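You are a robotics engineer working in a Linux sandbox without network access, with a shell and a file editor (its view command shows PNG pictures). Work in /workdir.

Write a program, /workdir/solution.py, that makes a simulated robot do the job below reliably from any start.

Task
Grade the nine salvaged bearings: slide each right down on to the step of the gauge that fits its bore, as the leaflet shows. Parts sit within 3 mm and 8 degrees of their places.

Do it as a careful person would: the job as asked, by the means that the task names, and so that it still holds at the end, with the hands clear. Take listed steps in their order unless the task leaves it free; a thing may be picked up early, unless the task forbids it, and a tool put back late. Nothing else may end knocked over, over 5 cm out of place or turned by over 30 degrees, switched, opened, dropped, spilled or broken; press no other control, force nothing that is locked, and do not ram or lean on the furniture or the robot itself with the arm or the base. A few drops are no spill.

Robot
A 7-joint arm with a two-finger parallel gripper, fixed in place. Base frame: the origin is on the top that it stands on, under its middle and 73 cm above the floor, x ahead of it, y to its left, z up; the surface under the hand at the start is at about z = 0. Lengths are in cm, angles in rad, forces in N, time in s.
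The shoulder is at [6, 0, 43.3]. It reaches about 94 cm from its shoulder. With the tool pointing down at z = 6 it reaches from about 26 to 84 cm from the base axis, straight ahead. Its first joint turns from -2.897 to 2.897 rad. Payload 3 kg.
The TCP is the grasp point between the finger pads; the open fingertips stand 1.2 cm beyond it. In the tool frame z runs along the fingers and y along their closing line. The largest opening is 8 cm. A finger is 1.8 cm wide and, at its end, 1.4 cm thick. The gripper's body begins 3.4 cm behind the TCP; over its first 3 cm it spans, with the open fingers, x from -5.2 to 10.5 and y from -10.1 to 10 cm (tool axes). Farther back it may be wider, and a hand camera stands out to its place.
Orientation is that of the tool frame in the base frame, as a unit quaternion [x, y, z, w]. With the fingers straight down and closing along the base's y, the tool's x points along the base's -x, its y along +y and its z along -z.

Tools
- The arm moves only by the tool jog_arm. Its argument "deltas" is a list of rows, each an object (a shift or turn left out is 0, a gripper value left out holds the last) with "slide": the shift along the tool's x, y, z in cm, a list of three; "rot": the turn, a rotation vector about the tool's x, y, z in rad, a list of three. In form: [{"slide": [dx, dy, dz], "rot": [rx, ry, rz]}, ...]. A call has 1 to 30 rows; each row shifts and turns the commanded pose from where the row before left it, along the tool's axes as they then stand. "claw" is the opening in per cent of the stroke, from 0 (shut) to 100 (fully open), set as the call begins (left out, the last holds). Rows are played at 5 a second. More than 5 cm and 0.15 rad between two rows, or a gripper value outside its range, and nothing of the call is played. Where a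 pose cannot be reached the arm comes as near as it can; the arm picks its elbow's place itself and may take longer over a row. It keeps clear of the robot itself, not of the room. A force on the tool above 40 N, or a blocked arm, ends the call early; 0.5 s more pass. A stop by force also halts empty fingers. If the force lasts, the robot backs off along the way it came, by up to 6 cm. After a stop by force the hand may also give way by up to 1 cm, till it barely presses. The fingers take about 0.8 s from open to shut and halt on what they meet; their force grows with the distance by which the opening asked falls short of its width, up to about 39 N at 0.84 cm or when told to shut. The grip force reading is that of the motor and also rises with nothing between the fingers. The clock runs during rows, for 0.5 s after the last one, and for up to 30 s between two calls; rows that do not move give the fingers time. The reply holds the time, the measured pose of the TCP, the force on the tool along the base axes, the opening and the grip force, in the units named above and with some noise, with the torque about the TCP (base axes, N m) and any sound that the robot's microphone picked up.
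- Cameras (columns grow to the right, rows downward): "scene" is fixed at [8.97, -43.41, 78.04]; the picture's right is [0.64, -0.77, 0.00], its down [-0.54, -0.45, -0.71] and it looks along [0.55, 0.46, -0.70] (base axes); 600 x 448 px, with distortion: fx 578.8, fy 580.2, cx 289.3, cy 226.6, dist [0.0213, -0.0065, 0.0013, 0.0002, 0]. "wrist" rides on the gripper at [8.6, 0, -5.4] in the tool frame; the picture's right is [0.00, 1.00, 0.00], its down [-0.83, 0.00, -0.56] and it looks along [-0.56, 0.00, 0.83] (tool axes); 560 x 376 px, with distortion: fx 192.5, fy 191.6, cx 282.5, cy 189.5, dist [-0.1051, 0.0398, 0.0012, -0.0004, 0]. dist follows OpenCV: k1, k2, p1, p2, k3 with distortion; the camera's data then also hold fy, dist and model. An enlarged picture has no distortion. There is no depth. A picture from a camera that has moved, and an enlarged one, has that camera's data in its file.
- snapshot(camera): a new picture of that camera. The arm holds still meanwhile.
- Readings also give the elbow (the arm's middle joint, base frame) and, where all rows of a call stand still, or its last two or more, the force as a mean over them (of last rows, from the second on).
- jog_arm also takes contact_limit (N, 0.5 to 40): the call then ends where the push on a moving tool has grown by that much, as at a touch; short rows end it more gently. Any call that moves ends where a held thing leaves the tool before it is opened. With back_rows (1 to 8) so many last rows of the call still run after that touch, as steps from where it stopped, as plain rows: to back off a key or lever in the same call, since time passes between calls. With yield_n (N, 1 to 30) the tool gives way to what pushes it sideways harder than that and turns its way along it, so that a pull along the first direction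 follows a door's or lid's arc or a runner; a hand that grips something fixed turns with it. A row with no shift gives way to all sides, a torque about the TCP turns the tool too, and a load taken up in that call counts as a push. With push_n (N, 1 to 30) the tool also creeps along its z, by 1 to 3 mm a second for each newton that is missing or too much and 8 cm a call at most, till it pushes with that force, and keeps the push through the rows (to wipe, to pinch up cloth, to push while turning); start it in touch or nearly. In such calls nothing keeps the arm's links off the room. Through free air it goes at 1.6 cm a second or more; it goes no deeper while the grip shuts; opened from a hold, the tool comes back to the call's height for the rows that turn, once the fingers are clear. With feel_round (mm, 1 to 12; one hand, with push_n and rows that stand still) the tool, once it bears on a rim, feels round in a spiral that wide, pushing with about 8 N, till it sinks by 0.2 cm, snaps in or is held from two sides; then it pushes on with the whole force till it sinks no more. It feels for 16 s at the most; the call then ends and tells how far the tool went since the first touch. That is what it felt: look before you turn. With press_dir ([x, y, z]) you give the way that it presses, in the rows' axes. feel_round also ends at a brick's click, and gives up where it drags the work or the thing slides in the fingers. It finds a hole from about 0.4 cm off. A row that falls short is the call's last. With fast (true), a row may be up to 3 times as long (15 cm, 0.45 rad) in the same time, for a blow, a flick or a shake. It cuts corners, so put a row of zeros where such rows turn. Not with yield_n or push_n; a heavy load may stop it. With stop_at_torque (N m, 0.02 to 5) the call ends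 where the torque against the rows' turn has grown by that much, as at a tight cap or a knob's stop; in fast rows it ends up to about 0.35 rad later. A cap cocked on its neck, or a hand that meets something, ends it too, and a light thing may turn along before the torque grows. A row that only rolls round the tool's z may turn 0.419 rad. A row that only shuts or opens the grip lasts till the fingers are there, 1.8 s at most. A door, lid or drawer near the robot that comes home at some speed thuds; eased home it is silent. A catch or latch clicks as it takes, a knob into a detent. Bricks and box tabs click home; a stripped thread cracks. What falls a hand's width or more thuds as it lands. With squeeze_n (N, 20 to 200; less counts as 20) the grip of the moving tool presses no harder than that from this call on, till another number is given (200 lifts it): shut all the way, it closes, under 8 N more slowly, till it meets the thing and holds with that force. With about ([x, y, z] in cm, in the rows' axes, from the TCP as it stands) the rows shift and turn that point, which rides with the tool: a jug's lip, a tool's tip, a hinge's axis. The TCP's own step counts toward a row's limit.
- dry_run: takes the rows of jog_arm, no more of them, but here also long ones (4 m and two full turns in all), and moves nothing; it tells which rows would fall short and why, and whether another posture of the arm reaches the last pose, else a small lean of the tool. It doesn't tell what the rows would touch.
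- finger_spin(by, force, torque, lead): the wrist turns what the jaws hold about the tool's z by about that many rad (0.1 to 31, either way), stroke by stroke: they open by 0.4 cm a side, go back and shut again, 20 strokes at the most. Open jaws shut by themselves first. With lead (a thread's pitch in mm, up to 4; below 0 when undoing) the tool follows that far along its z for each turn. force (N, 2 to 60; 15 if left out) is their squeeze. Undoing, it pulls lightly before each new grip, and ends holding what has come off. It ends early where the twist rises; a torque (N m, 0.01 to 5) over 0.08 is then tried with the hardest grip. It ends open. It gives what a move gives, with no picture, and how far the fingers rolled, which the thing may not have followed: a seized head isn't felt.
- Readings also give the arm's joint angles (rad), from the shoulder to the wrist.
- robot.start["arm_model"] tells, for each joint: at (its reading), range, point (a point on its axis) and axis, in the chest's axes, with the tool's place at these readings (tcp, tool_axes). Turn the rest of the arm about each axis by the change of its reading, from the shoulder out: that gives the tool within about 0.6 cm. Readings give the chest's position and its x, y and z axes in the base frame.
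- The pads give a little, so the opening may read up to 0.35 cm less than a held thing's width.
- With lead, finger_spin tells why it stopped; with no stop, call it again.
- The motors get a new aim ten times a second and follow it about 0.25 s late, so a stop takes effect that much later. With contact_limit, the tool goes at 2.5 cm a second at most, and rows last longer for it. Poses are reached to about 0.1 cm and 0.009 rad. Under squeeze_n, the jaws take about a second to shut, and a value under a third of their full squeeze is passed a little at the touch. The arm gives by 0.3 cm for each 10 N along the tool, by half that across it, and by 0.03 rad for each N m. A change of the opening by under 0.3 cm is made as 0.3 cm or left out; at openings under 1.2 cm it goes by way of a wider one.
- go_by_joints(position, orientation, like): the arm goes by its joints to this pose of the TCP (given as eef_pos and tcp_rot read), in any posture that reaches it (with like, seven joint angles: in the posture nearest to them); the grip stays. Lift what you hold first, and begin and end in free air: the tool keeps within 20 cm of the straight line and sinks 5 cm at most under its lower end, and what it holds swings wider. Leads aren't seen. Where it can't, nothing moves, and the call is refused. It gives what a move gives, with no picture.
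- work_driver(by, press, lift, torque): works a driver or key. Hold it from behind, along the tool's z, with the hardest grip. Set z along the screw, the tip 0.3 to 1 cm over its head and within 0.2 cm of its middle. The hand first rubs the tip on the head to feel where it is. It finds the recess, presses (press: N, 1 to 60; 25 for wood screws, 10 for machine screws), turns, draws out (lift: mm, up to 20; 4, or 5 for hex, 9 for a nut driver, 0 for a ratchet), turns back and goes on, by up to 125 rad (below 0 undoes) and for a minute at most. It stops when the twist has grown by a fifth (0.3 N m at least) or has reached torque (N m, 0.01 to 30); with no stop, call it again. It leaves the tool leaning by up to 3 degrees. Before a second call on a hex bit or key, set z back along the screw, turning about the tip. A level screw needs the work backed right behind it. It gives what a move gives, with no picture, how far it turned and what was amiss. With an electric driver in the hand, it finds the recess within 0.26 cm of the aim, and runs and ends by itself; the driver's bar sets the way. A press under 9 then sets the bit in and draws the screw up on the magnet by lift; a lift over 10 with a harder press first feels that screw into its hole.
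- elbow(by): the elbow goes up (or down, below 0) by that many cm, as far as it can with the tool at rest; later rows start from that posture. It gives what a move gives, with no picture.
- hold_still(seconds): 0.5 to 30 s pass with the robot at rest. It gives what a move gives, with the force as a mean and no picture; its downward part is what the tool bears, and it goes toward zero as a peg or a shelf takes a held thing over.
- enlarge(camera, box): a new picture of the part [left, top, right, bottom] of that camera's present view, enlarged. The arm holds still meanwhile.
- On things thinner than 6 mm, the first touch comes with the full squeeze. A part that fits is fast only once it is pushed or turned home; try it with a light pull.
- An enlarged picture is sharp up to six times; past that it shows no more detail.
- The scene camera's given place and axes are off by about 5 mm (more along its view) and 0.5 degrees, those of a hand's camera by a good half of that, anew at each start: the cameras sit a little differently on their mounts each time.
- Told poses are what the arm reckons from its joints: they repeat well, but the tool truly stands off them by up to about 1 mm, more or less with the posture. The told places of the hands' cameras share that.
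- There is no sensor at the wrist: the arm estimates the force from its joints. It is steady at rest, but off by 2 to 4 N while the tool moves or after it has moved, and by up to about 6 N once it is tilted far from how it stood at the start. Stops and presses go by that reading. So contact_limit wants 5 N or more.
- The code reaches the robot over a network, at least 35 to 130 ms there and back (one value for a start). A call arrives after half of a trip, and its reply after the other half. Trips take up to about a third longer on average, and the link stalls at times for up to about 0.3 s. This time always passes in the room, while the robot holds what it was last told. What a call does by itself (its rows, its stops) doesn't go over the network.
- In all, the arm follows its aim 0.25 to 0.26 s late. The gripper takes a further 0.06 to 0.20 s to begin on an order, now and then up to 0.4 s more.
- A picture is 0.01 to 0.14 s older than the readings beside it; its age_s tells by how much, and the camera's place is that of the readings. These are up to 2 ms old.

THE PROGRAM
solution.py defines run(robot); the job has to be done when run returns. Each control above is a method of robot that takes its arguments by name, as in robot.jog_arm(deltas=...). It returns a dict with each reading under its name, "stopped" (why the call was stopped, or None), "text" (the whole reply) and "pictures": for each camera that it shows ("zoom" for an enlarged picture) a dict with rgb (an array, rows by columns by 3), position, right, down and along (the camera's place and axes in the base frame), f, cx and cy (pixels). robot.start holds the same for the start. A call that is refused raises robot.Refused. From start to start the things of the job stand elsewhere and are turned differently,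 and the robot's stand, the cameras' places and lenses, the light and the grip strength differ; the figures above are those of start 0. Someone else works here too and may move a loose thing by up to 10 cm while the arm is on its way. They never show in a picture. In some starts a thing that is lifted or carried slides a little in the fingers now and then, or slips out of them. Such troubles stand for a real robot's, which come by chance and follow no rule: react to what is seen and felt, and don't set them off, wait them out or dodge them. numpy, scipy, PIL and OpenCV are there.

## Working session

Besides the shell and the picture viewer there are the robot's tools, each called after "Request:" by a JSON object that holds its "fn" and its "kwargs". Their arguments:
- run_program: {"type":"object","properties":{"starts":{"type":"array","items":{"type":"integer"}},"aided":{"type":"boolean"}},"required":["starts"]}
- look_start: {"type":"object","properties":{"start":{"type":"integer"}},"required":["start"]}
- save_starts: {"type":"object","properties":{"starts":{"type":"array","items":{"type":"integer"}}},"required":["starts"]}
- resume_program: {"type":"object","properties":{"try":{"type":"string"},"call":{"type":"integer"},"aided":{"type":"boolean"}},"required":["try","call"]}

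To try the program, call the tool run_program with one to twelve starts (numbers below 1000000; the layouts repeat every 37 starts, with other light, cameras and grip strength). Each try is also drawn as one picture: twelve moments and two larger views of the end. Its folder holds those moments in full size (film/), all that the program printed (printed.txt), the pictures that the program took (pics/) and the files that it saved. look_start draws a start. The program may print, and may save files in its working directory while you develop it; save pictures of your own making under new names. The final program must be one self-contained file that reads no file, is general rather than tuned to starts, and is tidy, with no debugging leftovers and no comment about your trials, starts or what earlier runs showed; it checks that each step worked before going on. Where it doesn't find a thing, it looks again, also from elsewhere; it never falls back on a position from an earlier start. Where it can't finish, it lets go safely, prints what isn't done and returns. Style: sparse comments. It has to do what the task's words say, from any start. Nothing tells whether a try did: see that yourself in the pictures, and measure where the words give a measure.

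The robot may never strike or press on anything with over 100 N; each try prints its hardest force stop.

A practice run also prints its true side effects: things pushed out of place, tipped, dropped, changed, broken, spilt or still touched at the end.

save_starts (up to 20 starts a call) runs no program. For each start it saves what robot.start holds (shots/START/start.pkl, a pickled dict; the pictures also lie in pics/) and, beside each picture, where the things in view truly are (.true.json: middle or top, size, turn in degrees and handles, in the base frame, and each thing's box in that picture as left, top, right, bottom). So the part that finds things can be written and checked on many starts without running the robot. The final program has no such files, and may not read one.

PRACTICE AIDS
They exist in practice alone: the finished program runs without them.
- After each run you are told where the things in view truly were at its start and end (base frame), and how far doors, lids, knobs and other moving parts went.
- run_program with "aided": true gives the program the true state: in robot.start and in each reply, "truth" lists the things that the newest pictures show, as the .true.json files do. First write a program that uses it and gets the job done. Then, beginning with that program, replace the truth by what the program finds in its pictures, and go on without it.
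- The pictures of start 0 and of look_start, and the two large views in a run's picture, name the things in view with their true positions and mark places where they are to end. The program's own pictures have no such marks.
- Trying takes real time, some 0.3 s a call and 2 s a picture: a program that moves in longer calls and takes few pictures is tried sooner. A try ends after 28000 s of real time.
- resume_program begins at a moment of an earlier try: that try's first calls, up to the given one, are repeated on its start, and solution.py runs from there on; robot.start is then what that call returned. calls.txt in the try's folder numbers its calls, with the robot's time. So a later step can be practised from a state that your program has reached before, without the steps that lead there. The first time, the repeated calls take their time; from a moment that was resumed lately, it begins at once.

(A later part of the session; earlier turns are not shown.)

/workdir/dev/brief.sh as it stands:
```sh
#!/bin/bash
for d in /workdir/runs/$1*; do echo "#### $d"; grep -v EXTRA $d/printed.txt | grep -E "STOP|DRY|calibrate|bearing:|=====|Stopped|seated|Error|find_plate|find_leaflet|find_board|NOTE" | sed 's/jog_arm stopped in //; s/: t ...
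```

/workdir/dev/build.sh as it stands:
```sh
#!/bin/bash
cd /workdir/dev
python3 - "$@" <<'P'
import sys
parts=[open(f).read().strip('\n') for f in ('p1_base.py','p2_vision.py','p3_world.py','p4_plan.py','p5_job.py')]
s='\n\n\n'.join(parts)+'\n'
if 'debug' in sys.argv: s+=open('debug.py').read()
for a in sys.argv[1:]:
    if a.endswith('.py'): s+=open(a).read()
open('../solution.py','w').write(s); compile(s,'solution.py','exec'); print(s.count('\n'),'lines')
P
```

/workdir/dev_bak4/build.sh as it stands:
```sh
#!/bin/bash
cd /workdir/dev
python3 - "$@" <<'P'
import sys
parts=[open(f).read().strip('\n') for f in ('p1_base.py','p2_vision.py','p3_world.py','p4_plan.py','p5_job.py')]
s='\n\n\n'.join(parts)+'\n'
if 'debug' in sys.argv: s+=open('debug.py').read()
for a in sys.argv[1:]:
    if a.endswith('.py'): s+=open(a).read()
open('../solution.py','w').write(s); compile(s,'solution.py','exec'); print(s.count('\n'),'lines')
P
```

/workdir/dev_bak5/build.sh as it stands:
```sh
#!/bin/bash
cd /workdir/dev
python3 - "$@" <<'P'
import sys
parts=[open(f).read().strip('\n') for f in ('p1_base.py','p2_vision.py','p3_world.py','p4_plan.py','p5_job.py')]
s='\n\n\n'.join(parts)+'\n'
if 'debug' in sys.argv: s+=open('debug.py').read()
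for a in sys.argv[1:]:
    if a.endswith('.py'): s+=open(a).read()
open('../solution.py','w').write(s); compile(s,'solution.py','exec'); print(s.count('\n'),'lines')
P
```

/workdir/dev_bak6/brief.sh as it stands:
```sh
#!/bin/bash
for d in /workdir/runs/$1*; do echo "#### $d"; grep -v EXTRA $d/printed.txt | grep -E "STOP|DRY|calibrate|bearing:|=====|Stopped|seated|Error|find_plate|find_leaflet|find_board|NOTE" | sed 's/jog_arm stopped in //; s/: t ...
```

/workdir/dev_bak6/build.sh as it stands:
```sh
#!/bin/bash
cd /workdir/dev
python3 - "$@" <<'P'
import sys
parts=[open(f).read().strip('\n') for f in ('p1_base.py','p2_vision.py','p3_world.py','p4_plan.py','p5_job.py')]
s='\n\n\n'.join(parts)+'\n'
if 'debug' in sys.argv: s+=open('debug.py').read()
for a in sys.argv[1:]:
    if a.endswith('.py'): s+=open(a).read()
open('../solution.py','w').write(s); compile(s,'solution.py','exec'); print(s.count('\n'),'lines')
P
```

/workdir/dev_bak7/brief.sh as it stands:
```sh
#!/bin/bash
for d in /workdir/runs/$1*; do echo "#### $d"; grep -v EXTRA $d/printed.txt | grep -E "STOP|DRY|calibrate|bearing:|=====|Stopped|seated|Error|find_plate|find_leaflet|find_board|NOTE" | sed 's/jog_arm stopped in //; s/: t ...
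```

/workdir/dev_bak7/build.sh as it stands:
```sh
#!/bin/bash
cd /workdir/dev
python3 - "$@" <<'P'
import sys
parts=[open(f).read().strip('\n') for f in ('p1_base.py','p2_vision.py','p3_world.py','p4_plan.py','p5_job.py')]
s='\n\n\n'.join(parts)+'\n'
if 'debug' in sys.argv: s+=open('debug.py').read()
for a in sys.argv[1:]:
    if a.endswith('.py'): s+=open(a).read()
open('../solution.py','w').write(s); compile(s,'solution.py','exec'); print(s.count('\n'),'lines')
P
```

```bash
cd /workdir/dev && ./build.sh && ./brief.sh 058 | grep -v -E "find_"
```

```text
1404 lines
#### /workdir/runs/058_start2079
  [  46 0.1] calibrate: (([-0.17, -0.04, -0.28]), ([-0.46, -0.43, -0.16]), ('ERR', ([-0.  ,  0.  , -0.27])), ([0.03, 0.04, 0.05, 0.07, 0.06, 0.05]))
   NOTE shifted after large black [ 0.64  0.   -0.  ]
  [ 164 10.0] grade: ======== large black True [30.1, 40.0, 4.3]
large red bearing: its post is not where it was seen
  [ 264 0.1] calibrate: (([-0.23, -0.  , -0.29]), ([ 1.29,  2.11, -0.79]), ('ERR', ([-0.02, -0.  , -0.22])), ([0.1 , 0.04, 0.1 , 0.05, 0.06, 0.07]))
  [ 347 31.8] grade: ======== large red True [36.1, 46.0, 4.4]
  [ 417 12.2] grade: ======== large blue True [42.1, 52.0, 4.3]
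  [ 479 9.4] grade: ======== medium red True [30.0, 40.0, 6.2]
   NOTE shifted after medium blue [-0.28 -0.28 -0.  ]
  [ 533 11.3] grade: ======== medium blue True [36.0, 46.0, 6.4]
medium black bearing: its post is not where it was seen
    STOP row 20 [38.73, 31.65, 2.83] [0.0, -1.0, -1.4] 3.38
  [ 637 0.1] calibrate: (([-0.21, -0.01, -0.27]), ([ 0.89,  0.78, -0.23]), ('ERR', ([-0.02,  0.01, -0.27])), ([0.09, 0.06, 0.09, 0.07, 0.05, 0.04]))
  [ 698 26.5] grade: ======== medium black True [42.0, 52.0, 6.3]
  [ 748 6.0] grade: ======== small blue True [30.0, 40.0, 8.0]
   NOTE shifted after small black [ 0.39  0.39 -0.01]
  [ 810 7.3] grade: ======== small black True [36.0, 46.0, 8.2]
small red bearing: its post is not where it was seen
  [ 915 0.1] calibrate: (([-0.21, -0.05, -0.29]), ([-1.47,  1.21, -0.31]), ('ERR', ([-0.04,  0.01, -0.25])), ([0.11, 0.05, 0.15, 0.07, 0.08, 0.06]))
   NOTE shifted after small red [ 0.53 -0.53 -0.  ]
small red bearing: it is not down on its step
small red bearing: its post is not where it was seen
  [1078 0.0] calibrate: (([-0.18, -0.02, -0.3 ]), ([-0.4 , -0.23, -0.06]), ('ERR', ([-0.03,  0.  , -0.26])), ([0.14, 0.04, 0.15, 0.09, 0.05, 0.06]))
  [1137 54.0] grade: ======== small red True [42.1, 52.0, 7.9]
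All nine bearings are seated.
#### /workdir/runs/058_start2100
  [  45 0.1] calibrate: (([ 0.  ,  0.05, -0.59]), ([ 3.39, -6.14,  1.03]), ('ERR', ([ 0.02, -0.02,  0.15])), ([0.16, 0.08, 0.13, 0.09, 0.12, 0.09]))
  [ 163 16.4] grade: ======== large black True [54.5, 6.9, 4.3]
  [ 221 7.7] grade: ======== large red True [63.0, 7.0, 4.4]
  [ 284 8.9] grade: ======== large blue True [71.5, 7.0, 4.3]
   NOTE shifted after medium red [ 0.2   0.   -0.02]
  [ 345 5.7] grade: ======== medium red True [54.5, 7.0, 6.2]
  [ 398 7.3] grade: ======== medium blue True [63.0, 7.0, 6.4]
    STOP row 8 [71.55, 6.99, 8.99] [-0.7, 0.7, 2.1] 3.4
  [ 483 10.9] grade: ======== medium black True [71.5, 7.0, 6.3]
small blue bearing: its post is not where it was seen
  [ 558 0.1] calibrate: (([ 0.04,  0.03, -0.58]), ([ 2.24, -7.75,  0.72]), ('ERR', ([0.03, 0.01, 0.17])), ([0.12, 0.07, 0.12, 0.12, 0.08, 0.09]))
   NOTE shifted after small blue [-0.18 -0.18 -0.02]
  [ 621 22.8] grade: ======== small blue True [54.5, 7.0, 8.0]
   NOTE shifted after small black [ 0.54 -0.54 -0.02]
small black bearing: it is not down on its step
small black bearing: its post is not where it was seen
  [ 817 0.1] calibrate: (([ 0.05,  0.03, -0.58]), ([ 2.41, -8.4 ,  1.99]), ('ERR', ([ 0.04, -0.  ,  0.06])), ([0.13, 0.07, 0.2 , 0.12, 0.22, 0.21, 0.09]))
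  [ 885 43.9] grade: ======== small black True [63.0, 7.0, 8.2]
  [ 940 7.0] grade: ======== small red True [71.5, 7.0, 7.9]
All nine bearings are seated.
#### /workdir/runs/058_start2153
  [  45 0.1] calibrate: (([ 0.11, -0.18,  0.14]), ([-3.41, -4.33,  0.96]), ('ERR', ([0.05, 0.01, 0.09])), ([0.1 , 0.09, 0.19, 0.08, 0.16, 0.18]))
   NOTE shifted after large black [-0.44 -0.44 -0.02]
  [ 155 10.0] grade: ======== large black True [30.1, 40.0, 4.3]
large red bearing: its post is not where it was seen
   NOTE shifted after large red [-0.65 -0.65  0.  ]
  [ 248 0.0] calibrate: (([ 0.09, -0.17,  0.14]), ([-3.31, -3.37,  0.25]), ('ERR', ([0.05, 0.01, 0.05])), ([0.07, 0.06, 0.03, 0.14, 0.07, 0.06]))
  [ 337 31.5] grade: ======== large red True [36.1, 46.0, 4.4]
  [ 401 11.3] grade: ======== large blue True [42.1, 52.0, 4.3]
  [ 469 9.4] grade: ======== medium red True [30.0, 39.9, 6.2]
   NOTE shifted after medium blue [-0.   -0.94 -0.01]
medium blue bearing: it is not down on its step
medium blue bearing: it is not where it was seen
medium blue bearing: its post is not where it was seen
  [ 696 0.1] calibrate: (([ 0.12, -0.14,  0.14]), ([-2.36, -4.44,  0.42]), ('ERR', ([0.04, 0.  , 0.08])), ([0.08, 0.11, 0.17, 0.13, 0.08, 0.1 ]))
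  [ 762 72.3] grade: ======== medium blue True [36.0, 46.0, 6.4]
   NOTE shifted after medium black [-0.37  0.   -0.01]
  [ 819 7.6] grade: ======== medium black True [42.1, 52.0, 6.3]
small blue bearing: its post is not where it was seen
  [ 911 0.1] calibrate: (([ 0.1 , -0.16,  0.13]), ([-3.03, -5.  ,  0.32]), ('ERR', ([0.04, 0.01, 0.07])), ([0.16, 0.25, 0.03, 0.12, 0.09, 0.07]))
  [ 969 24.9] grade: ======== small blue True [30.0, 39.9, 8.0]
  [1027 7.3] grade: ======== small black True [36.1, 46.0, 8.2]
   NOTE shifted after small red [ 0.18  0.18 -0.01]
  [1088 8.9] grade: ======== small red True [42.1, 52.0, 7.9]
All nine bearings are seated.
#### /workdir/runs/058_start2178
  [  47 0.1] calibrate: (([0.17, 0.05, 0.23]), ([ 2.93,  4.84, -0.78]), ('ERR', ([0.02, 0.03, 0.05])), ([0.1 , 0.12, 0.12, 0.06, 0.1 , 0.11]))
  [ 162 12.8] grade: ======== large black True [49.5, 7.0, 4.3]
  [ 226 8.1] grade: ======== large red True [58.0, 7.0, 4.4]
  [ 298 11.4] grade: ======== large blue True [66.5, 7.0, 4.3]
  [ 377 7.8] grade: ======== medium red True [49.5, 7.0, 6.2]
  [ 431 8.2] grade: ======== medium blue True [58.0, 7.0, 6.4]
   NOTE shifted after medium black [ 0.29 -0.29  0.02]
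  [ 484 11.1] grade: ======== medium black True [66.5, 7.0, 6.3]
small blue bearing: its post is not where it was seen
   NOTE shifted after small blue [ 0.    0.74 -0.01]
  [ 562 0.1] calibrate: (([0.15, 0.02, 0.23]), ([ 1.44,  5.39, -0.05]), ('ERR', ([-0.  ,  0.03,  0.03])), ([0.12, 0.14, 0.17, 0.18, 0.17, 0.19]))
  [ 627 23.6] grade: ======== small blue True [49.5, 7.0, 8.0]
  [ 679 6.2] grade: ======== small black True [58.0, 7.0, 8.2]
  [ 727 5.7] grade: ======== small red True [66.5, 7.0, 7.9]
All nine bearings are seated.
```

```bash
cd /workdir/dev && ./build.sh && cp ../solution.py solution_clean_059.py && grep -c -E "NOTE|pickle|TRUTH" ../solution.py
```

```text
1404 lines
0
```

Request:
{"fn": "run_program", "kwargs": {"starts": [184,185,186,187,188,189,190,191,192,193,194,195]}}

```text
start 184: the program ran to its end; ended at 399 s after 213 calls; force stops 0; side effects: none; picture: runs/059_start184/film.png
truly, at the start (base frame, cm): large black bearing middle [72.4, 11.6, 1.9], turned -167.0 degrees; medium red bearing middle [86.9, -0.7, 0.6], turned -93.0 degrees; small blue bearing middle [32.5, -13.2, 1.7], turned 133.0 degrees; large red bearing middle [28.8, -5.4, 2.0], turned -101.0 degrees; medium blue bearing middle [34.3, 7.0, 1.8], turned -125.0 degrees; small black bearing middle [72.3, -3.3, 1.7], turned -134.0 degrees; large blue bearing middle [79.3, -11.3, 1.9], turned -94.0 degrees; medium black bearing middle [25.0, 4.0, 1.8], turned 84.0 degrees; small red bearing middle [35.0, -2.2, 1.6], turned 175.0 degrees; bearing gauge middle [53.0, 1.5, 5.3], turned 0.0 degrees; bearing board middle [53.0, 0.0, 0.6], turned 0.0 degrees; leaflet middle [47.3, 30.3, 13.3], turned -1.0 degrees
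truly, at the end (base frame, cm): large black bearing middle [44.5, 2.0, 4.3], turned 165.0 degrees; medium red bearing middle [44.4, 2.0, 6.2], turned 87.0 degrees; small blue bearing middle [44.5, 2.0, 8.0], turned 163.0 degrees; large red bearing middle [52.9, 2.0, 4.4], turned 4.0 degrees; medium blue bearing middle [53.0, 2.0, 6.4], turned -124.0 degrees; small black bearing middle [53.0, 2.0, 8.2], turned -134.0 degrees; large blue bearing middle [61.5, 2.0, 4.3], turned 161.0 degrees; medium black bearing middle [61.5, 2.0, 6.3], turned 69.0 degrees; small red bearing middle [61.5, 2.0, 7.9], turned -169.0 degrees; bearing gauge middle [53.0, 1.5, 5.3], turned 0.0 degrees; bearing board middle [53.0, 0.0, 0.6], turned 0.0 degrees; leaflet middle [47.3, 30.3, 13.3], turned -1.0 degrees
All nine bearings are seated.

start 185: the program ran to its end; ended at 438 s after 221 calls; force stops 0; side effects: none; picture: runs/059_start185/film.png
truly, at the start (base frame, cm): large black bearing middle [79.2, 17.6, 1.9], turned 161.0 degrees; medium red bearing middle [84.5, 4.5, 1.8], turned 0.0 degrees; small blue bearing middle [41.2, -0.8, 1.7], turned 36.0 degrees; large red bearing middle [31.4, 1.4, 2.0], turned -26.0 degrees; medium blue bearing middle [40.3, 11.1, 1.8], turned 164.0 degrees; small black bearing middle [74.2, 2.1, 1.7], turned 151.0 degrees; large blue bearing middle [72.4, -8.2, 1.9], turned 20.0 degrees; medium black bearing middle [27.7, 12.0, 1.8], turned 75.0 degrees; small red bearing middle [40.5, 4.5, 1.6], turned 0.0 degrees; bearing gauge middle [58.0, 6.5, 5.3], turned 0.0 degrees; bearing board middle [58.0, 5.0, 0.6], turned 0.0 degrees
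truly, at the end (base frame, cm): large black bearing middle [49.5, 7.0, 4.3], turned 167.0 degrees; medium red bearing middle [49.5, 7.0, 6.2], turned -73.0 degrees; small blue bearing middle [49.5, 7.0, 8.0], turned 112.0 degrees; large red bearing middle [58.0, 7.0, 4.4], turned 4.0 degrees; medium blue bearing middle [58.0, 7.0, 6.4], turned 164.0 degrees; small black bearing middle [58.0, 7.0, 8.2], turned 164.0 degrees; large blue bearing middle [66.5, 6.9, 4.3], turned 19.0 degrees; medium black bearing middle [66.5, 6.9, 6.3], turned 59.0 degrees; small red bearing middle [66.5, 6.9, 7.9], turned 105.0 degrees; bearing gauge middle [58.0, 6.5, 5.3], turned 0.0 degrees; bearing board middle [58.0, 5.0, 0.6], turned 0.0 degrees; leaflet middle [53.0, 34.2, 13.3], turned -6.0 degrees
medium red bearing: the fingers did not close on it
All nine bearings are seated.

start 186: the program ran to its end; ended at 434 s after 210 calls; force stops 0; side effects: none; picture: runs/059_start186/film.png
truly, at the start (base frame, cm): large black bearing middle [78.9, 17.3, 1.9], turned -77.0 degrees; medium red bearing middle [84.4, -2.8, 1.8], turned 21.0 degrees; small blue bearing middle [36.1, -10.3, 1.3], turned -169.0 degrees; large red bearing middle [28.3, -1.3, 2.0], turned -158.0 degrees; medium blue bearing middle [39.6, 10.1, 1.8], turned -22.0 degrees; small black bearing middle [76.7, 6.3, 1.7], turned 149.0 degrees; large blue bearing middle [75.3, -5.1, 1.9], turned 36.0 degrees; medium black bearing middle [29.6, 19.9, 1.6], turned -169.0 degrees; small red bearing middle [38.8, 1.3, 1.6], turned -155.0 degrees; bearing gauge middle [58.0, 6.5, 5.3], turned 0.0 degrees; bearing board middle [58.0, 5.0, 0.6], turned 0.0 degrees
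truly, at the end (base frame, cm): large black bearing middle [49.5, 7.0, 4.3], turned -77.0 degrees; medium red bearing middle [49.5, 7.0, 6.2], turned -144.0 degrees; small blue bearing middle [49.5, 7.0, 8.0], turned -77.0 degrees; large red bearing middle [58.0, 7.0, 4.4], turned -68.0 degrees; medium blue bearing middle [58.0, 7.0, 6.4], turned -22.0 degrees; small black bearing middle [58.0, 7.0, 8.2], turned -135.0 degrees; large blue bearing middle [66.5, 7.0, 4.3], turned 6.0 degrees; medium black bearing middle [66.5, 7.0, 6.3], turned -151.0 degrees; small red bearing middle [66.5, 7.0, 7.9], turned -155.0 degrees; bearing gauge middle [58.0, 6.5, 5.3], turned 0.0 degrees; bearing board middle [58.0, 5.0, 0.6], turned 0.0 degrees; leaflet middle [57.8, 34.7, 13.3], turned 2.0 degrees
All nine bearings are seated.

start 187: the program ran to its end; ended at 416 s after 211 calls; force stops 0; side effects: none; picture: runs/059_start187/film.png
truly, at the start (base frame, cm): large black bearing middle [82.0, 18.0, 1.9], turned 0.0 degrees; medium red bearing middle [86.7, 7.3, 1.8], turned -107.0 degrees; small blue bearing middle [41.6, -2.8, 1.7], turned -88.0 degrees; large red bearing middle [30.0, 16.1, 1.4], turned 76.0 degrees; medium blue bearing middle [41.5, 19.9, 1.8], turned 17.0 degrees; small black bearing middle [81.0, 9.0, 1.7], turned 0.0 degrees; large blue bearing middle [78.3, -5.2, 1.7], turned -138.0 degrees; medium black bearing middle [30.7, 24.0, 0.6], turned -143.0 degrees; small red bearing middle [38.1, 5.2, 1.6], turned 36.0 degrees; leaflet middle [69.7, 38.2, 13.3], turned -5.0 degrees; bearing gauge middle [63.0, 11.5, 5.3], turned 0.0 degrees; bearing board middle [63.0, 10.0, 0.6], turned 0.0 degrees
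truly, at the end (base frame, cm): large black bearing middle [54.5, 12.0, 4.3], turned 150.0 degrees; medium red bearing middle [54.5, 12.0, 6.2], turned 88.0 degrees; small blue bearing middle [54.5, 12.0, 8.0], turned -73.0 degrees; large red bearing middle [63.0, 12.0, 4.4], turned 151.0 degrees; medium blue bearing middle [63.0, 12.0, 6.4], turned 17.0 degrees; small black bearing middle [63.0, 12.0, 8.2], turned -165.0 degrees; large blue bearing middle [71.5, 12.0, 4.3], turned -150.0 degrees; medium black bearing middle [71.5, 12.0, 6.3], turned 157.0 degrees; small red bearing middle [71.5, 12.0, 7.9], turned 96.0 degrees; bearing gauge middle [63.0, 11.5, 5.3], turned 0.0 degrees; bearing board middle [63.0, 10.0, 0.6], turned 0.0 degrees; leaflet middle [69.7, 38.2, 13.3], turned -5.0 degrees
All nine bearings are seated.

start 188: the program ran to its end; ended at 508 s after 260 calls; force stops 0; side effects: none; picture: runs/059_start188/film.png
truly, at the start (base frame, cm): large black bearing middle [43.3, 63.0, 1.9], turned -87.0 degrees; medium red bearing middle [54.4, 61.5, 1.8], turned 174.0 degrees; small blue bearing middle [22.5, 20.8, 1.7], turned -98.0 degrees; large red bearing middle [15.6, 22.6, 2.0], turned 45.0 degrees; medium blue bearing middle [18.0, 33.9, 1.8], turned 54.0 degrees; small black bearing middle [47.6, 50.2, 1.7], turned 137.0 degrees; large blue bearing middle [57.1, 44.9, 1.9], turned 112.0 degrees; medium black bearing middle [6.8, 24.4, 1.5], turned -19.0 degrees; small red bearing middle [21.9, 28.3, 1.6], turned 45.0 degrees; leaflet middle [12.6, 62.5, 13.3], turned 55.0 degrees; bearing gauge middle [32.9, 42.1, 5.3], turned 45.0 degrees; bearing board middle [33.9, 41.0, 0.6], turned 45.0 degrees
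truly, at the end (base frame, cm): large black bearing middle [26.5, 36.4, 4.3], turned -116.0 degrees; medium red bearing middle [26.5, 36.4, 6.2], turned 8.0 degrees; small blue bearing middle [26.5, 36.4, 8.0], turned -86.0 degrees; large red bearing middle [32.5, 42.4, 4.4], turned 44.0 degrees; medium blue bearing middle [32.5, 42.4, 6.4], turned 53.0 degrees; small black bearing middle [32.5, 42.4, 8.2], turned 166.0 degrees; large blue bearing middle [38.5, 48.4, 4.3], turned 82.0 degrees; medium black bearing middle [38.5, 48.4, 6.3], turned -41.0 degrees; small red bearing middle [38.5, 48.4, 7.9], turned 32.0 degrees; bearing gauge middle [32.9, 42.1, 5.3], turned 45.0 degrees; bearing board middle [33.9, 41.0, 0.6], turned 45.0 degrees; leaflet middle [12.6, 62.5, 13.3], turned 55.0 degrees
medium black bearing: it has to be laid flat first
small blue bearing: it slipped out of the fingers
small red bearing: it slipped out of the fingers
All nine bearings are seated.

start 189: the program ran to its end; ended at 412 s after 209 calls; force stops 0; side effects: none; picture: runs/059_start189/film.png
truly, at the start (base frame, cm): large black bearing middle [72.7, 10.8, 1.9], turned -121.0 degrees; medium red bearing middle [77.8, 1.0, 1.8], turned -9.0 degrees; small blue bearing middle [36.4, -5.3, 1.7], turned 21.0 degrees; large red bearing middle [25.8, -0.5, 2.0], turned -10.0 degrees; medium blue bearing middle [37.2, 12.6, 1.8], turned -55.0 degrees; small black bearing middle [70.3, 0.2, 1.7], turned 27.0 degrees; large blue bearing middle [67.8, -15.0, 1.8], turned -29.0 degrees; medium black bearing middle [21.1, 8.9, 1.2], turned -90.0 degrees; small red bearing middle [35.7, 2.5, 1.6], turned -124.0 degrees; bearing gauge middle [53.0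, 1.5, 5.3], turned 0.0 degrees; bearing board middle [53.0, 0.0, 0.6], turned 0.0 degrees
truly, at the end (base frame, cm): large black bearing middle [44.5, 2.0, 4.3], turned -150.0 degrees; medium red bearing middle [44.5, 2.0, 6.2], turned 66.0 degrees; small blue bearing middle [44.5, 2.0, 8.0], turned 21.0 degrees; large red bearing middle [53.0, 2.0, 4.4], turned -41.0 degrees; medium blue bearing middle [53.0, 2.0, 6.4], turned -101.0 degrees; small black bearing middle [53.0, 2.0, 8.2], turned 27.0 degrees; large blue bearing middle [61.5, 2.0, 4.3], turned -122.0 degrees; medium black bearing middle [61.5, 2.0, 6.3], turned -148.0 degrees; small red bearing middle [61.5, 2.0, 7.9], turned 130.0 degrees; bearing gauge middle [53.0, 1.5, 5.3], turned 0.0 degrees; bearing board middle [53.0, 0.0, 0.6], turned 0.0 degrees; leaflet middle [62.3, 30.3, 13.3], turned 1.0 degrees
All nine bearings are seated.

start 190: the program ran to its end; ended at 394 s after 211 calls; force stops 0; side effects: none; picture: runs/059_start190/film.png
truly, at the start (base frame, cm): large black bearing middle [77.0, 15.4, 1.9], turned -4.0 degrees; medium red bearing middle [85.6, 2.1, 1.8], turned -56.0 degrees; small blue bearing middle [43.1, -8.5, 1.7], turned 26.0 degrees; large red bearing middle [36.1, -1.7, 2.0], turned -166.0 degrees; medium blue bearing middle [38.7, 17.9, 1.8], turned 80.0 degrees; small black bearing middle [79.4, 6.4, 1.7], turned 175.0 degrees; large blue bearing middle [74.0, -8.7, 1.9], turned 96.0 degrees; medium black bearing middle [31.1, 17.5, 1.8], turned -86.0 degrees; small red bearing middle [41.7, 8.0, 1.6], turned 2.0 degrees
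truly, at the end (base frame, cm): large black bearing middle [49.5, 7.0, 4.3], turned -78.0 degrees; medium red bearing middle [49.5, 7.0, 6.2], turned 139.0 degrees; small blue bearing middle [49.5, 7.0, 8.0], turned 56.0 degrees; large red bearing middle [58.0, 7.0, 4.4], turned -76.0 degrees; medium blue bearing middle [58.0, 7.0, 6.4], turned 65.0 degrees; small black bearing middle [58.0, 7.0, 8.2], turned -97.0 degrees; large blue bearing middle [66.5, 7.0, 4.3], turned 81.0 degrees; medium black bearing middle [66.5, 7.0, 6.3], turned -119.0 degrees; small red bearing middle [66.5, 7.0, 7.9], turned -133.0 degrees; bearing gauge middle [58.0, 6.5, 5.3], turned 0.0 degrees; bearing board middle [58.0, 5.0, 0.6], turned 0.0 degrees; leaflet middle [65.5, 35.2, 13.3], turned 7.0 degrees
All nine bearings are seated.

start 191: the program ran to its end; ended at 412 s after 211 calls; force stops 0; side effects: none; picture: runs/059_start191/film.png
truly, at the start (base frame, cm): large black bearing middle [67.2, -41.7, 1.9], turned -45.0 degrees; medium red bearing middle [71.9, -49.7, 1.8], turned 92.0 degrees; small blue bearing middle [25.7, -21.9, 1.7], turned -109.0 degrees; large red bearing middle [29.7, -15.6, 2.0], turned -45.0 degrees; medium blue bearing middle [41.0, -11.9, 1.8], turned -134.0 degrees; small black bearing middle [60.9, -48.3, 1.7], turned -66.0 degrees; large blue bearing middle [55.9, -58.5, 1.9], turned -166.0 degrees; medium black bearing middle [33.7, -6.9, 1.8], turned -145.0 degrees; small red bearing middle [36.6, -23.3, 1.6], turned -94.0 degrees; bearing gauge middle [49.1, -32.9, 5.3], turned -45.0 degrees; bearing board middle [48.1, -33.9, 0.6], turned -45.0 degrees
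truly, at the end (base frame, cm): large black bearing middle [43.5, -26.5, 4.3], turned -120.0 degrees; medium red bearing middle [43.5, -26.5, 6.2], turned -73.0 degrees; small blue bearing middle [43.5, -26.5, 8.0], turned -94.0 degrees; large red bearing middle [49.5, -32.5, 4.4], turned -90.0 degrees; medium blue bearing middle [49.5, -32.5, 6.4], turned -164.0 degrees; small black bearing middle [49.5, -32.5, 8.2], turned 21.0 degrees; large blue bearing middle [55.5, -38.5, 4.3], turned -91.0 degrees; medium black bearing middle [55.5, -38.5, 6.3], turned -130.0 degrees; small red bearing middle [55.5, -38.5, 7.9], turned -79.0 degrees; bearing gauge middle [49.2, -32.9, 5.3], turned -45.0 degrees; bearing board middle [48.1, -33.9, 0.6], turned -45.0 degrees; leaflet middle [73.5, -18.9, 13.3], turned -42.0 degrees
All nine bearings are seated.

start 192: the program ran to its end; ended at 444 s after 220 calls; force stops 0; side effects: none; picture: runs/059_start192/film.png
truly, at the start (base frame, cm): large black bearing middle [43.6, 67.0, 1.9], turned 90.0 degrees; medium red bearing middle [56.6, 62.9, 1.8], turned 45.0 degrees; small blue bearing middle [31.1, 25.5, 1.7], turned 45.0 degrees; large red bearing middle [22.8, 26.2, 2.0], turned 131.0 degrees; medium blue bearing middle [21.8, 36.3, 1.8], turned 96.0 degrees; small black bearing middle [53.7, 57.1, 1.7], turned -7.0 degrees; large blue bearing middle [54.9, 48.0, 1.9], turned 66.0 degrees; medium black bearing middle [2.7, 31.3, 0.6], turned -138.0 degrees; small red bearing middle [25.4, 31.8, 1.6], turned 45.0 degrees; bearing gauge middle [36.4, 45.6, 5.3], turned 45.0 degrees; bearing board middle [37.5, 44.6, 0.6], turned 45.0 degrees
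truly, at the end (base frame, cm): large black bearing middle [30.1, 40.0, 4.3], turned -76.0 degrees; medium red bearing middle [30.0, 40.0, 6.2], turned -120.0 degrees; small blue bearing middle [30.0, 40.0, 8.0], turned 60.0 degrees; large red bearing middle [36.1, 46.0, 4.4], turned -124.0 degrees; medium blue bearing middle [36.1, 46.0, 6.4], turned 80.0 degrees; small black bearing middle [36.0, 46.0, 8.2], turned 98.0 degrees; large blue bearing middle [42.0, 52.0, 4.3], turned 145.0 degrees; medium black bearing middle [42.0, 52.0, 6.3], turned -168.0 degrees; small red bearing middle [42.1, 52.0, 7.9], turned 45.0 degrees; bearing gauge middle [36.4, 45.6, 5.3], turned 45.0 degrees; bearing board middle [37.5, 44.6, 0.6], turned 45.0 degrees; leaflet middle [15.9, 65.7, 13.3], turned 49.0 degrees
large blue bearing: the fingers did not close on it
All nine bearings are seated.

start 193: the program ran to its end; ended at 410 s after 221 calls; force stops 0; side effects: none; picture: runs/059_start193/film.png
truly, at the start (base frame, cm): large black bearing middle [76.9, 12.6, 1.9], turned -108.0 degrees; medium red bearing middle [79.5, -6.5, 1.8], turned -136.0 degrees; small blue bearing middle [31.1, -13.1, 1.7], turned 177.0 degrees; large red bearing middle [24.2, -5.5, 2.0], turned 36.0 degrees; medium blue bearing middle [32.8, 13.1, 1.8], turned 111.0 degrees; small black bearing middle [73.2, 1.2, 1.7], turned -73.0 degrees; large blue bearing middle [68.4, -15.2, 1.7], turned 134.0 degrees; medium black bearing middle [21.8, 8.4, 1.4], turned -123.0 degrees; small red bearing middle [32.9, 1.0, 1.6], turned 40.0 degrees; leaflet middle [53.6, 30.6, 13.3], turned 2.0 degrees; bearing gauge middle [53.0, 1.5, 5.3], turned 0.0 degrees;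 bearing board middle [53.0, 0.0, 0.6], turned 0.0 degrees
truly, at the end (base frame, cm): large black bearing middle [44.5, 2.0, 4.3], turned -110.0 degrees; medium red bearing middle [44.5, 2.0, 6.2], turned 134.0 degrees; small blue bearing middle [44.5, 2.0, 8.0], turned -165.0 degrees; large red bearing middle [53.0, 2.0, 4.4], turned 81.0 degrees; medium blue bearing middle [53.0, 2.0, 6.4], turned 51.0 degrees; small black bearing middle [53.0, 2.0, 8.2], turned -74.0 degrees; large blue bearing middle [61.5, 2.0, 4.3], turned 41.0 degrees; medium black bearing middle [61.5, 2.0, 6.3], turned 172.0 degrees; small red bearing middle [61.5, 2.0, 7.9], turned 39.0 degrees; bearing gauge middle [53.0, 1.5, 5.3], turned 0.0 degrees; bearing board middle [53.0, 0.0, 0.6], turned 0.0 degrees; leaflet middle [53.6, 30.6, 13.3], turned 2.0 degrees
small blue bearing: the fingers did not close on it
All nine bearings are seated.

start 194: the program ran to its end; ended at 404 s after 214 calls; force stops 0; side effects: none; picture: runs/059_start194/film.png
truly, at the start (base frame, cm): large black bearing middle [53.3, -46.1, 1.9], turned 70.0 degrees; medium red bearing middle [49.1, -55.1, 1.8], turned 160.0 degrees; small blue bearing middle [13.4, -29.8, 1.7], turned -146.0 degrees; large red bearing middle [9.6, -21.4, 2.0], turned -176.0 degrees; medium blue bearing middle [24.5, -19.4, 1.8], turned -98.0 degrees; small black bearing middle [40.4, -51.8, 1.7], turned 95.0 degrees; large blue bearing middle [38.0, -63.8, 1.9], turned 116.0 degrees; medium black bearing middle [16.5, -11.6, 1.8], turned -9.0 degrees; small red bearing middle [19.0, -23.5, 1.6], turned -79.0 degrees; bearing gauge middle [31.5, -36.4, 5.3], turned -45.0 degrees;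 bearing board middle [30.4, -37.5, 0.6], turned -45.0 degrees
truly, at the end (base frame, cm): large black bearing middle [25.8, -30.0, 4.3], turned -94.0 degrees; medium red bearing middle [25.8, -30.0, 6.2], turned 86.0 degrees; small blue bearing middle [25.8, -30.1, 8.0], turned -98.0 degrees; large red bearing middle [31.8, -36.0, 4.4], turned -146.0 degrees; medium blue bearing middle [31.8, -36.0, 6.4], turned -114.0 degrees; small black bearing middle [31.8, -36.0, 8.2], turned 96.0 degrees; large blue bearing middle [37.8, -42.0, 4.3], turned 41.0 degrees; medium black bearing middle [37.8, -42.1, 6.3], turned -38.0 degrees; small red bearing middle [37.8, -42.1, 7.9], turned 11.0 degrees; bearing gauge middle [31.5, -36.4, 5.3], turned -45.0 degrees; bearing board middle [30.4, -37.5, 0.6], turned -45.0 degrees; leaflet middle [52.3, -15.7, 13.3], turned -39.0 degrees
All nine bearings are seated.

start 195: the program ran to its end; ended at 456 s after 236 calls; force stops 0; side effects: none; picture: runs/059_start195/film.png
truly, at the start (base frame, cm): large black bearing middle [81.4, 13.8, 1.9], turned 89.0 degrees; medium red bearing middle [85.5, 1.7, 1.8], turned -116.0 degrees; small blue bearing middle [38.2, -5.5, 1.7], turned -123.0 degrees; large red bearing middle [24.5, 11.2, 0.8], turned 174.0 degrees; medium blue bearing middle [39.5, 13.5, 1.8], turned 0.0 degrees; small black bearing middle [75.4, -0.7, 1.7], turned -147.0 degrees; large blue bearing middle [79.7, -8.4, 1.9], turned 107.0 degrees; medium black bearing middle [32.3, 15.9, 1.8], turned 118.0 degrees; small red bearing middle [33.8, 2.1, 1.6], turned -56.0 degrees
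truly, at the end (base frame, cm): large black bearing middle [49.5, 7.0, 4.3], turned 83.0 degrees; medium red bearing middle [49.5, 7.0, 6.2], turned 75.0 degrees; small blue bearing middle [49.5, 7.0, 8.0], turned -92.0 degrees; large red bearing middle [58.0, 7.0, 4.4], turned 159.0 degrees; medium blue bearing middle [58.0, 7.0, 6.4], turned 15.0 degrees; small black bearing middle [58.0, 7.0, 8.2], turned -75.0 degrees; large blue bearing middle [66.5, 7.0, 4.3], turned 167.0 degrees; medium black bearing middle [66.5, 7.0, 6.3], turned 98.0 degrees; small red bearing middle [66.5, 7.0, 7.9], turned -41.0 degrees; bearing gauge middle [58.0, 6.5, 5.3], turned 0.0 degrees; bearing board middle [58.0, 5.0, 0.6], turned 0.0 degrees; leaflet middle [60.5, 36.8, 13.3], turned 14.0 degrees
large black bearing: it slipped out of the fingers
All nine bearings are seated.
```

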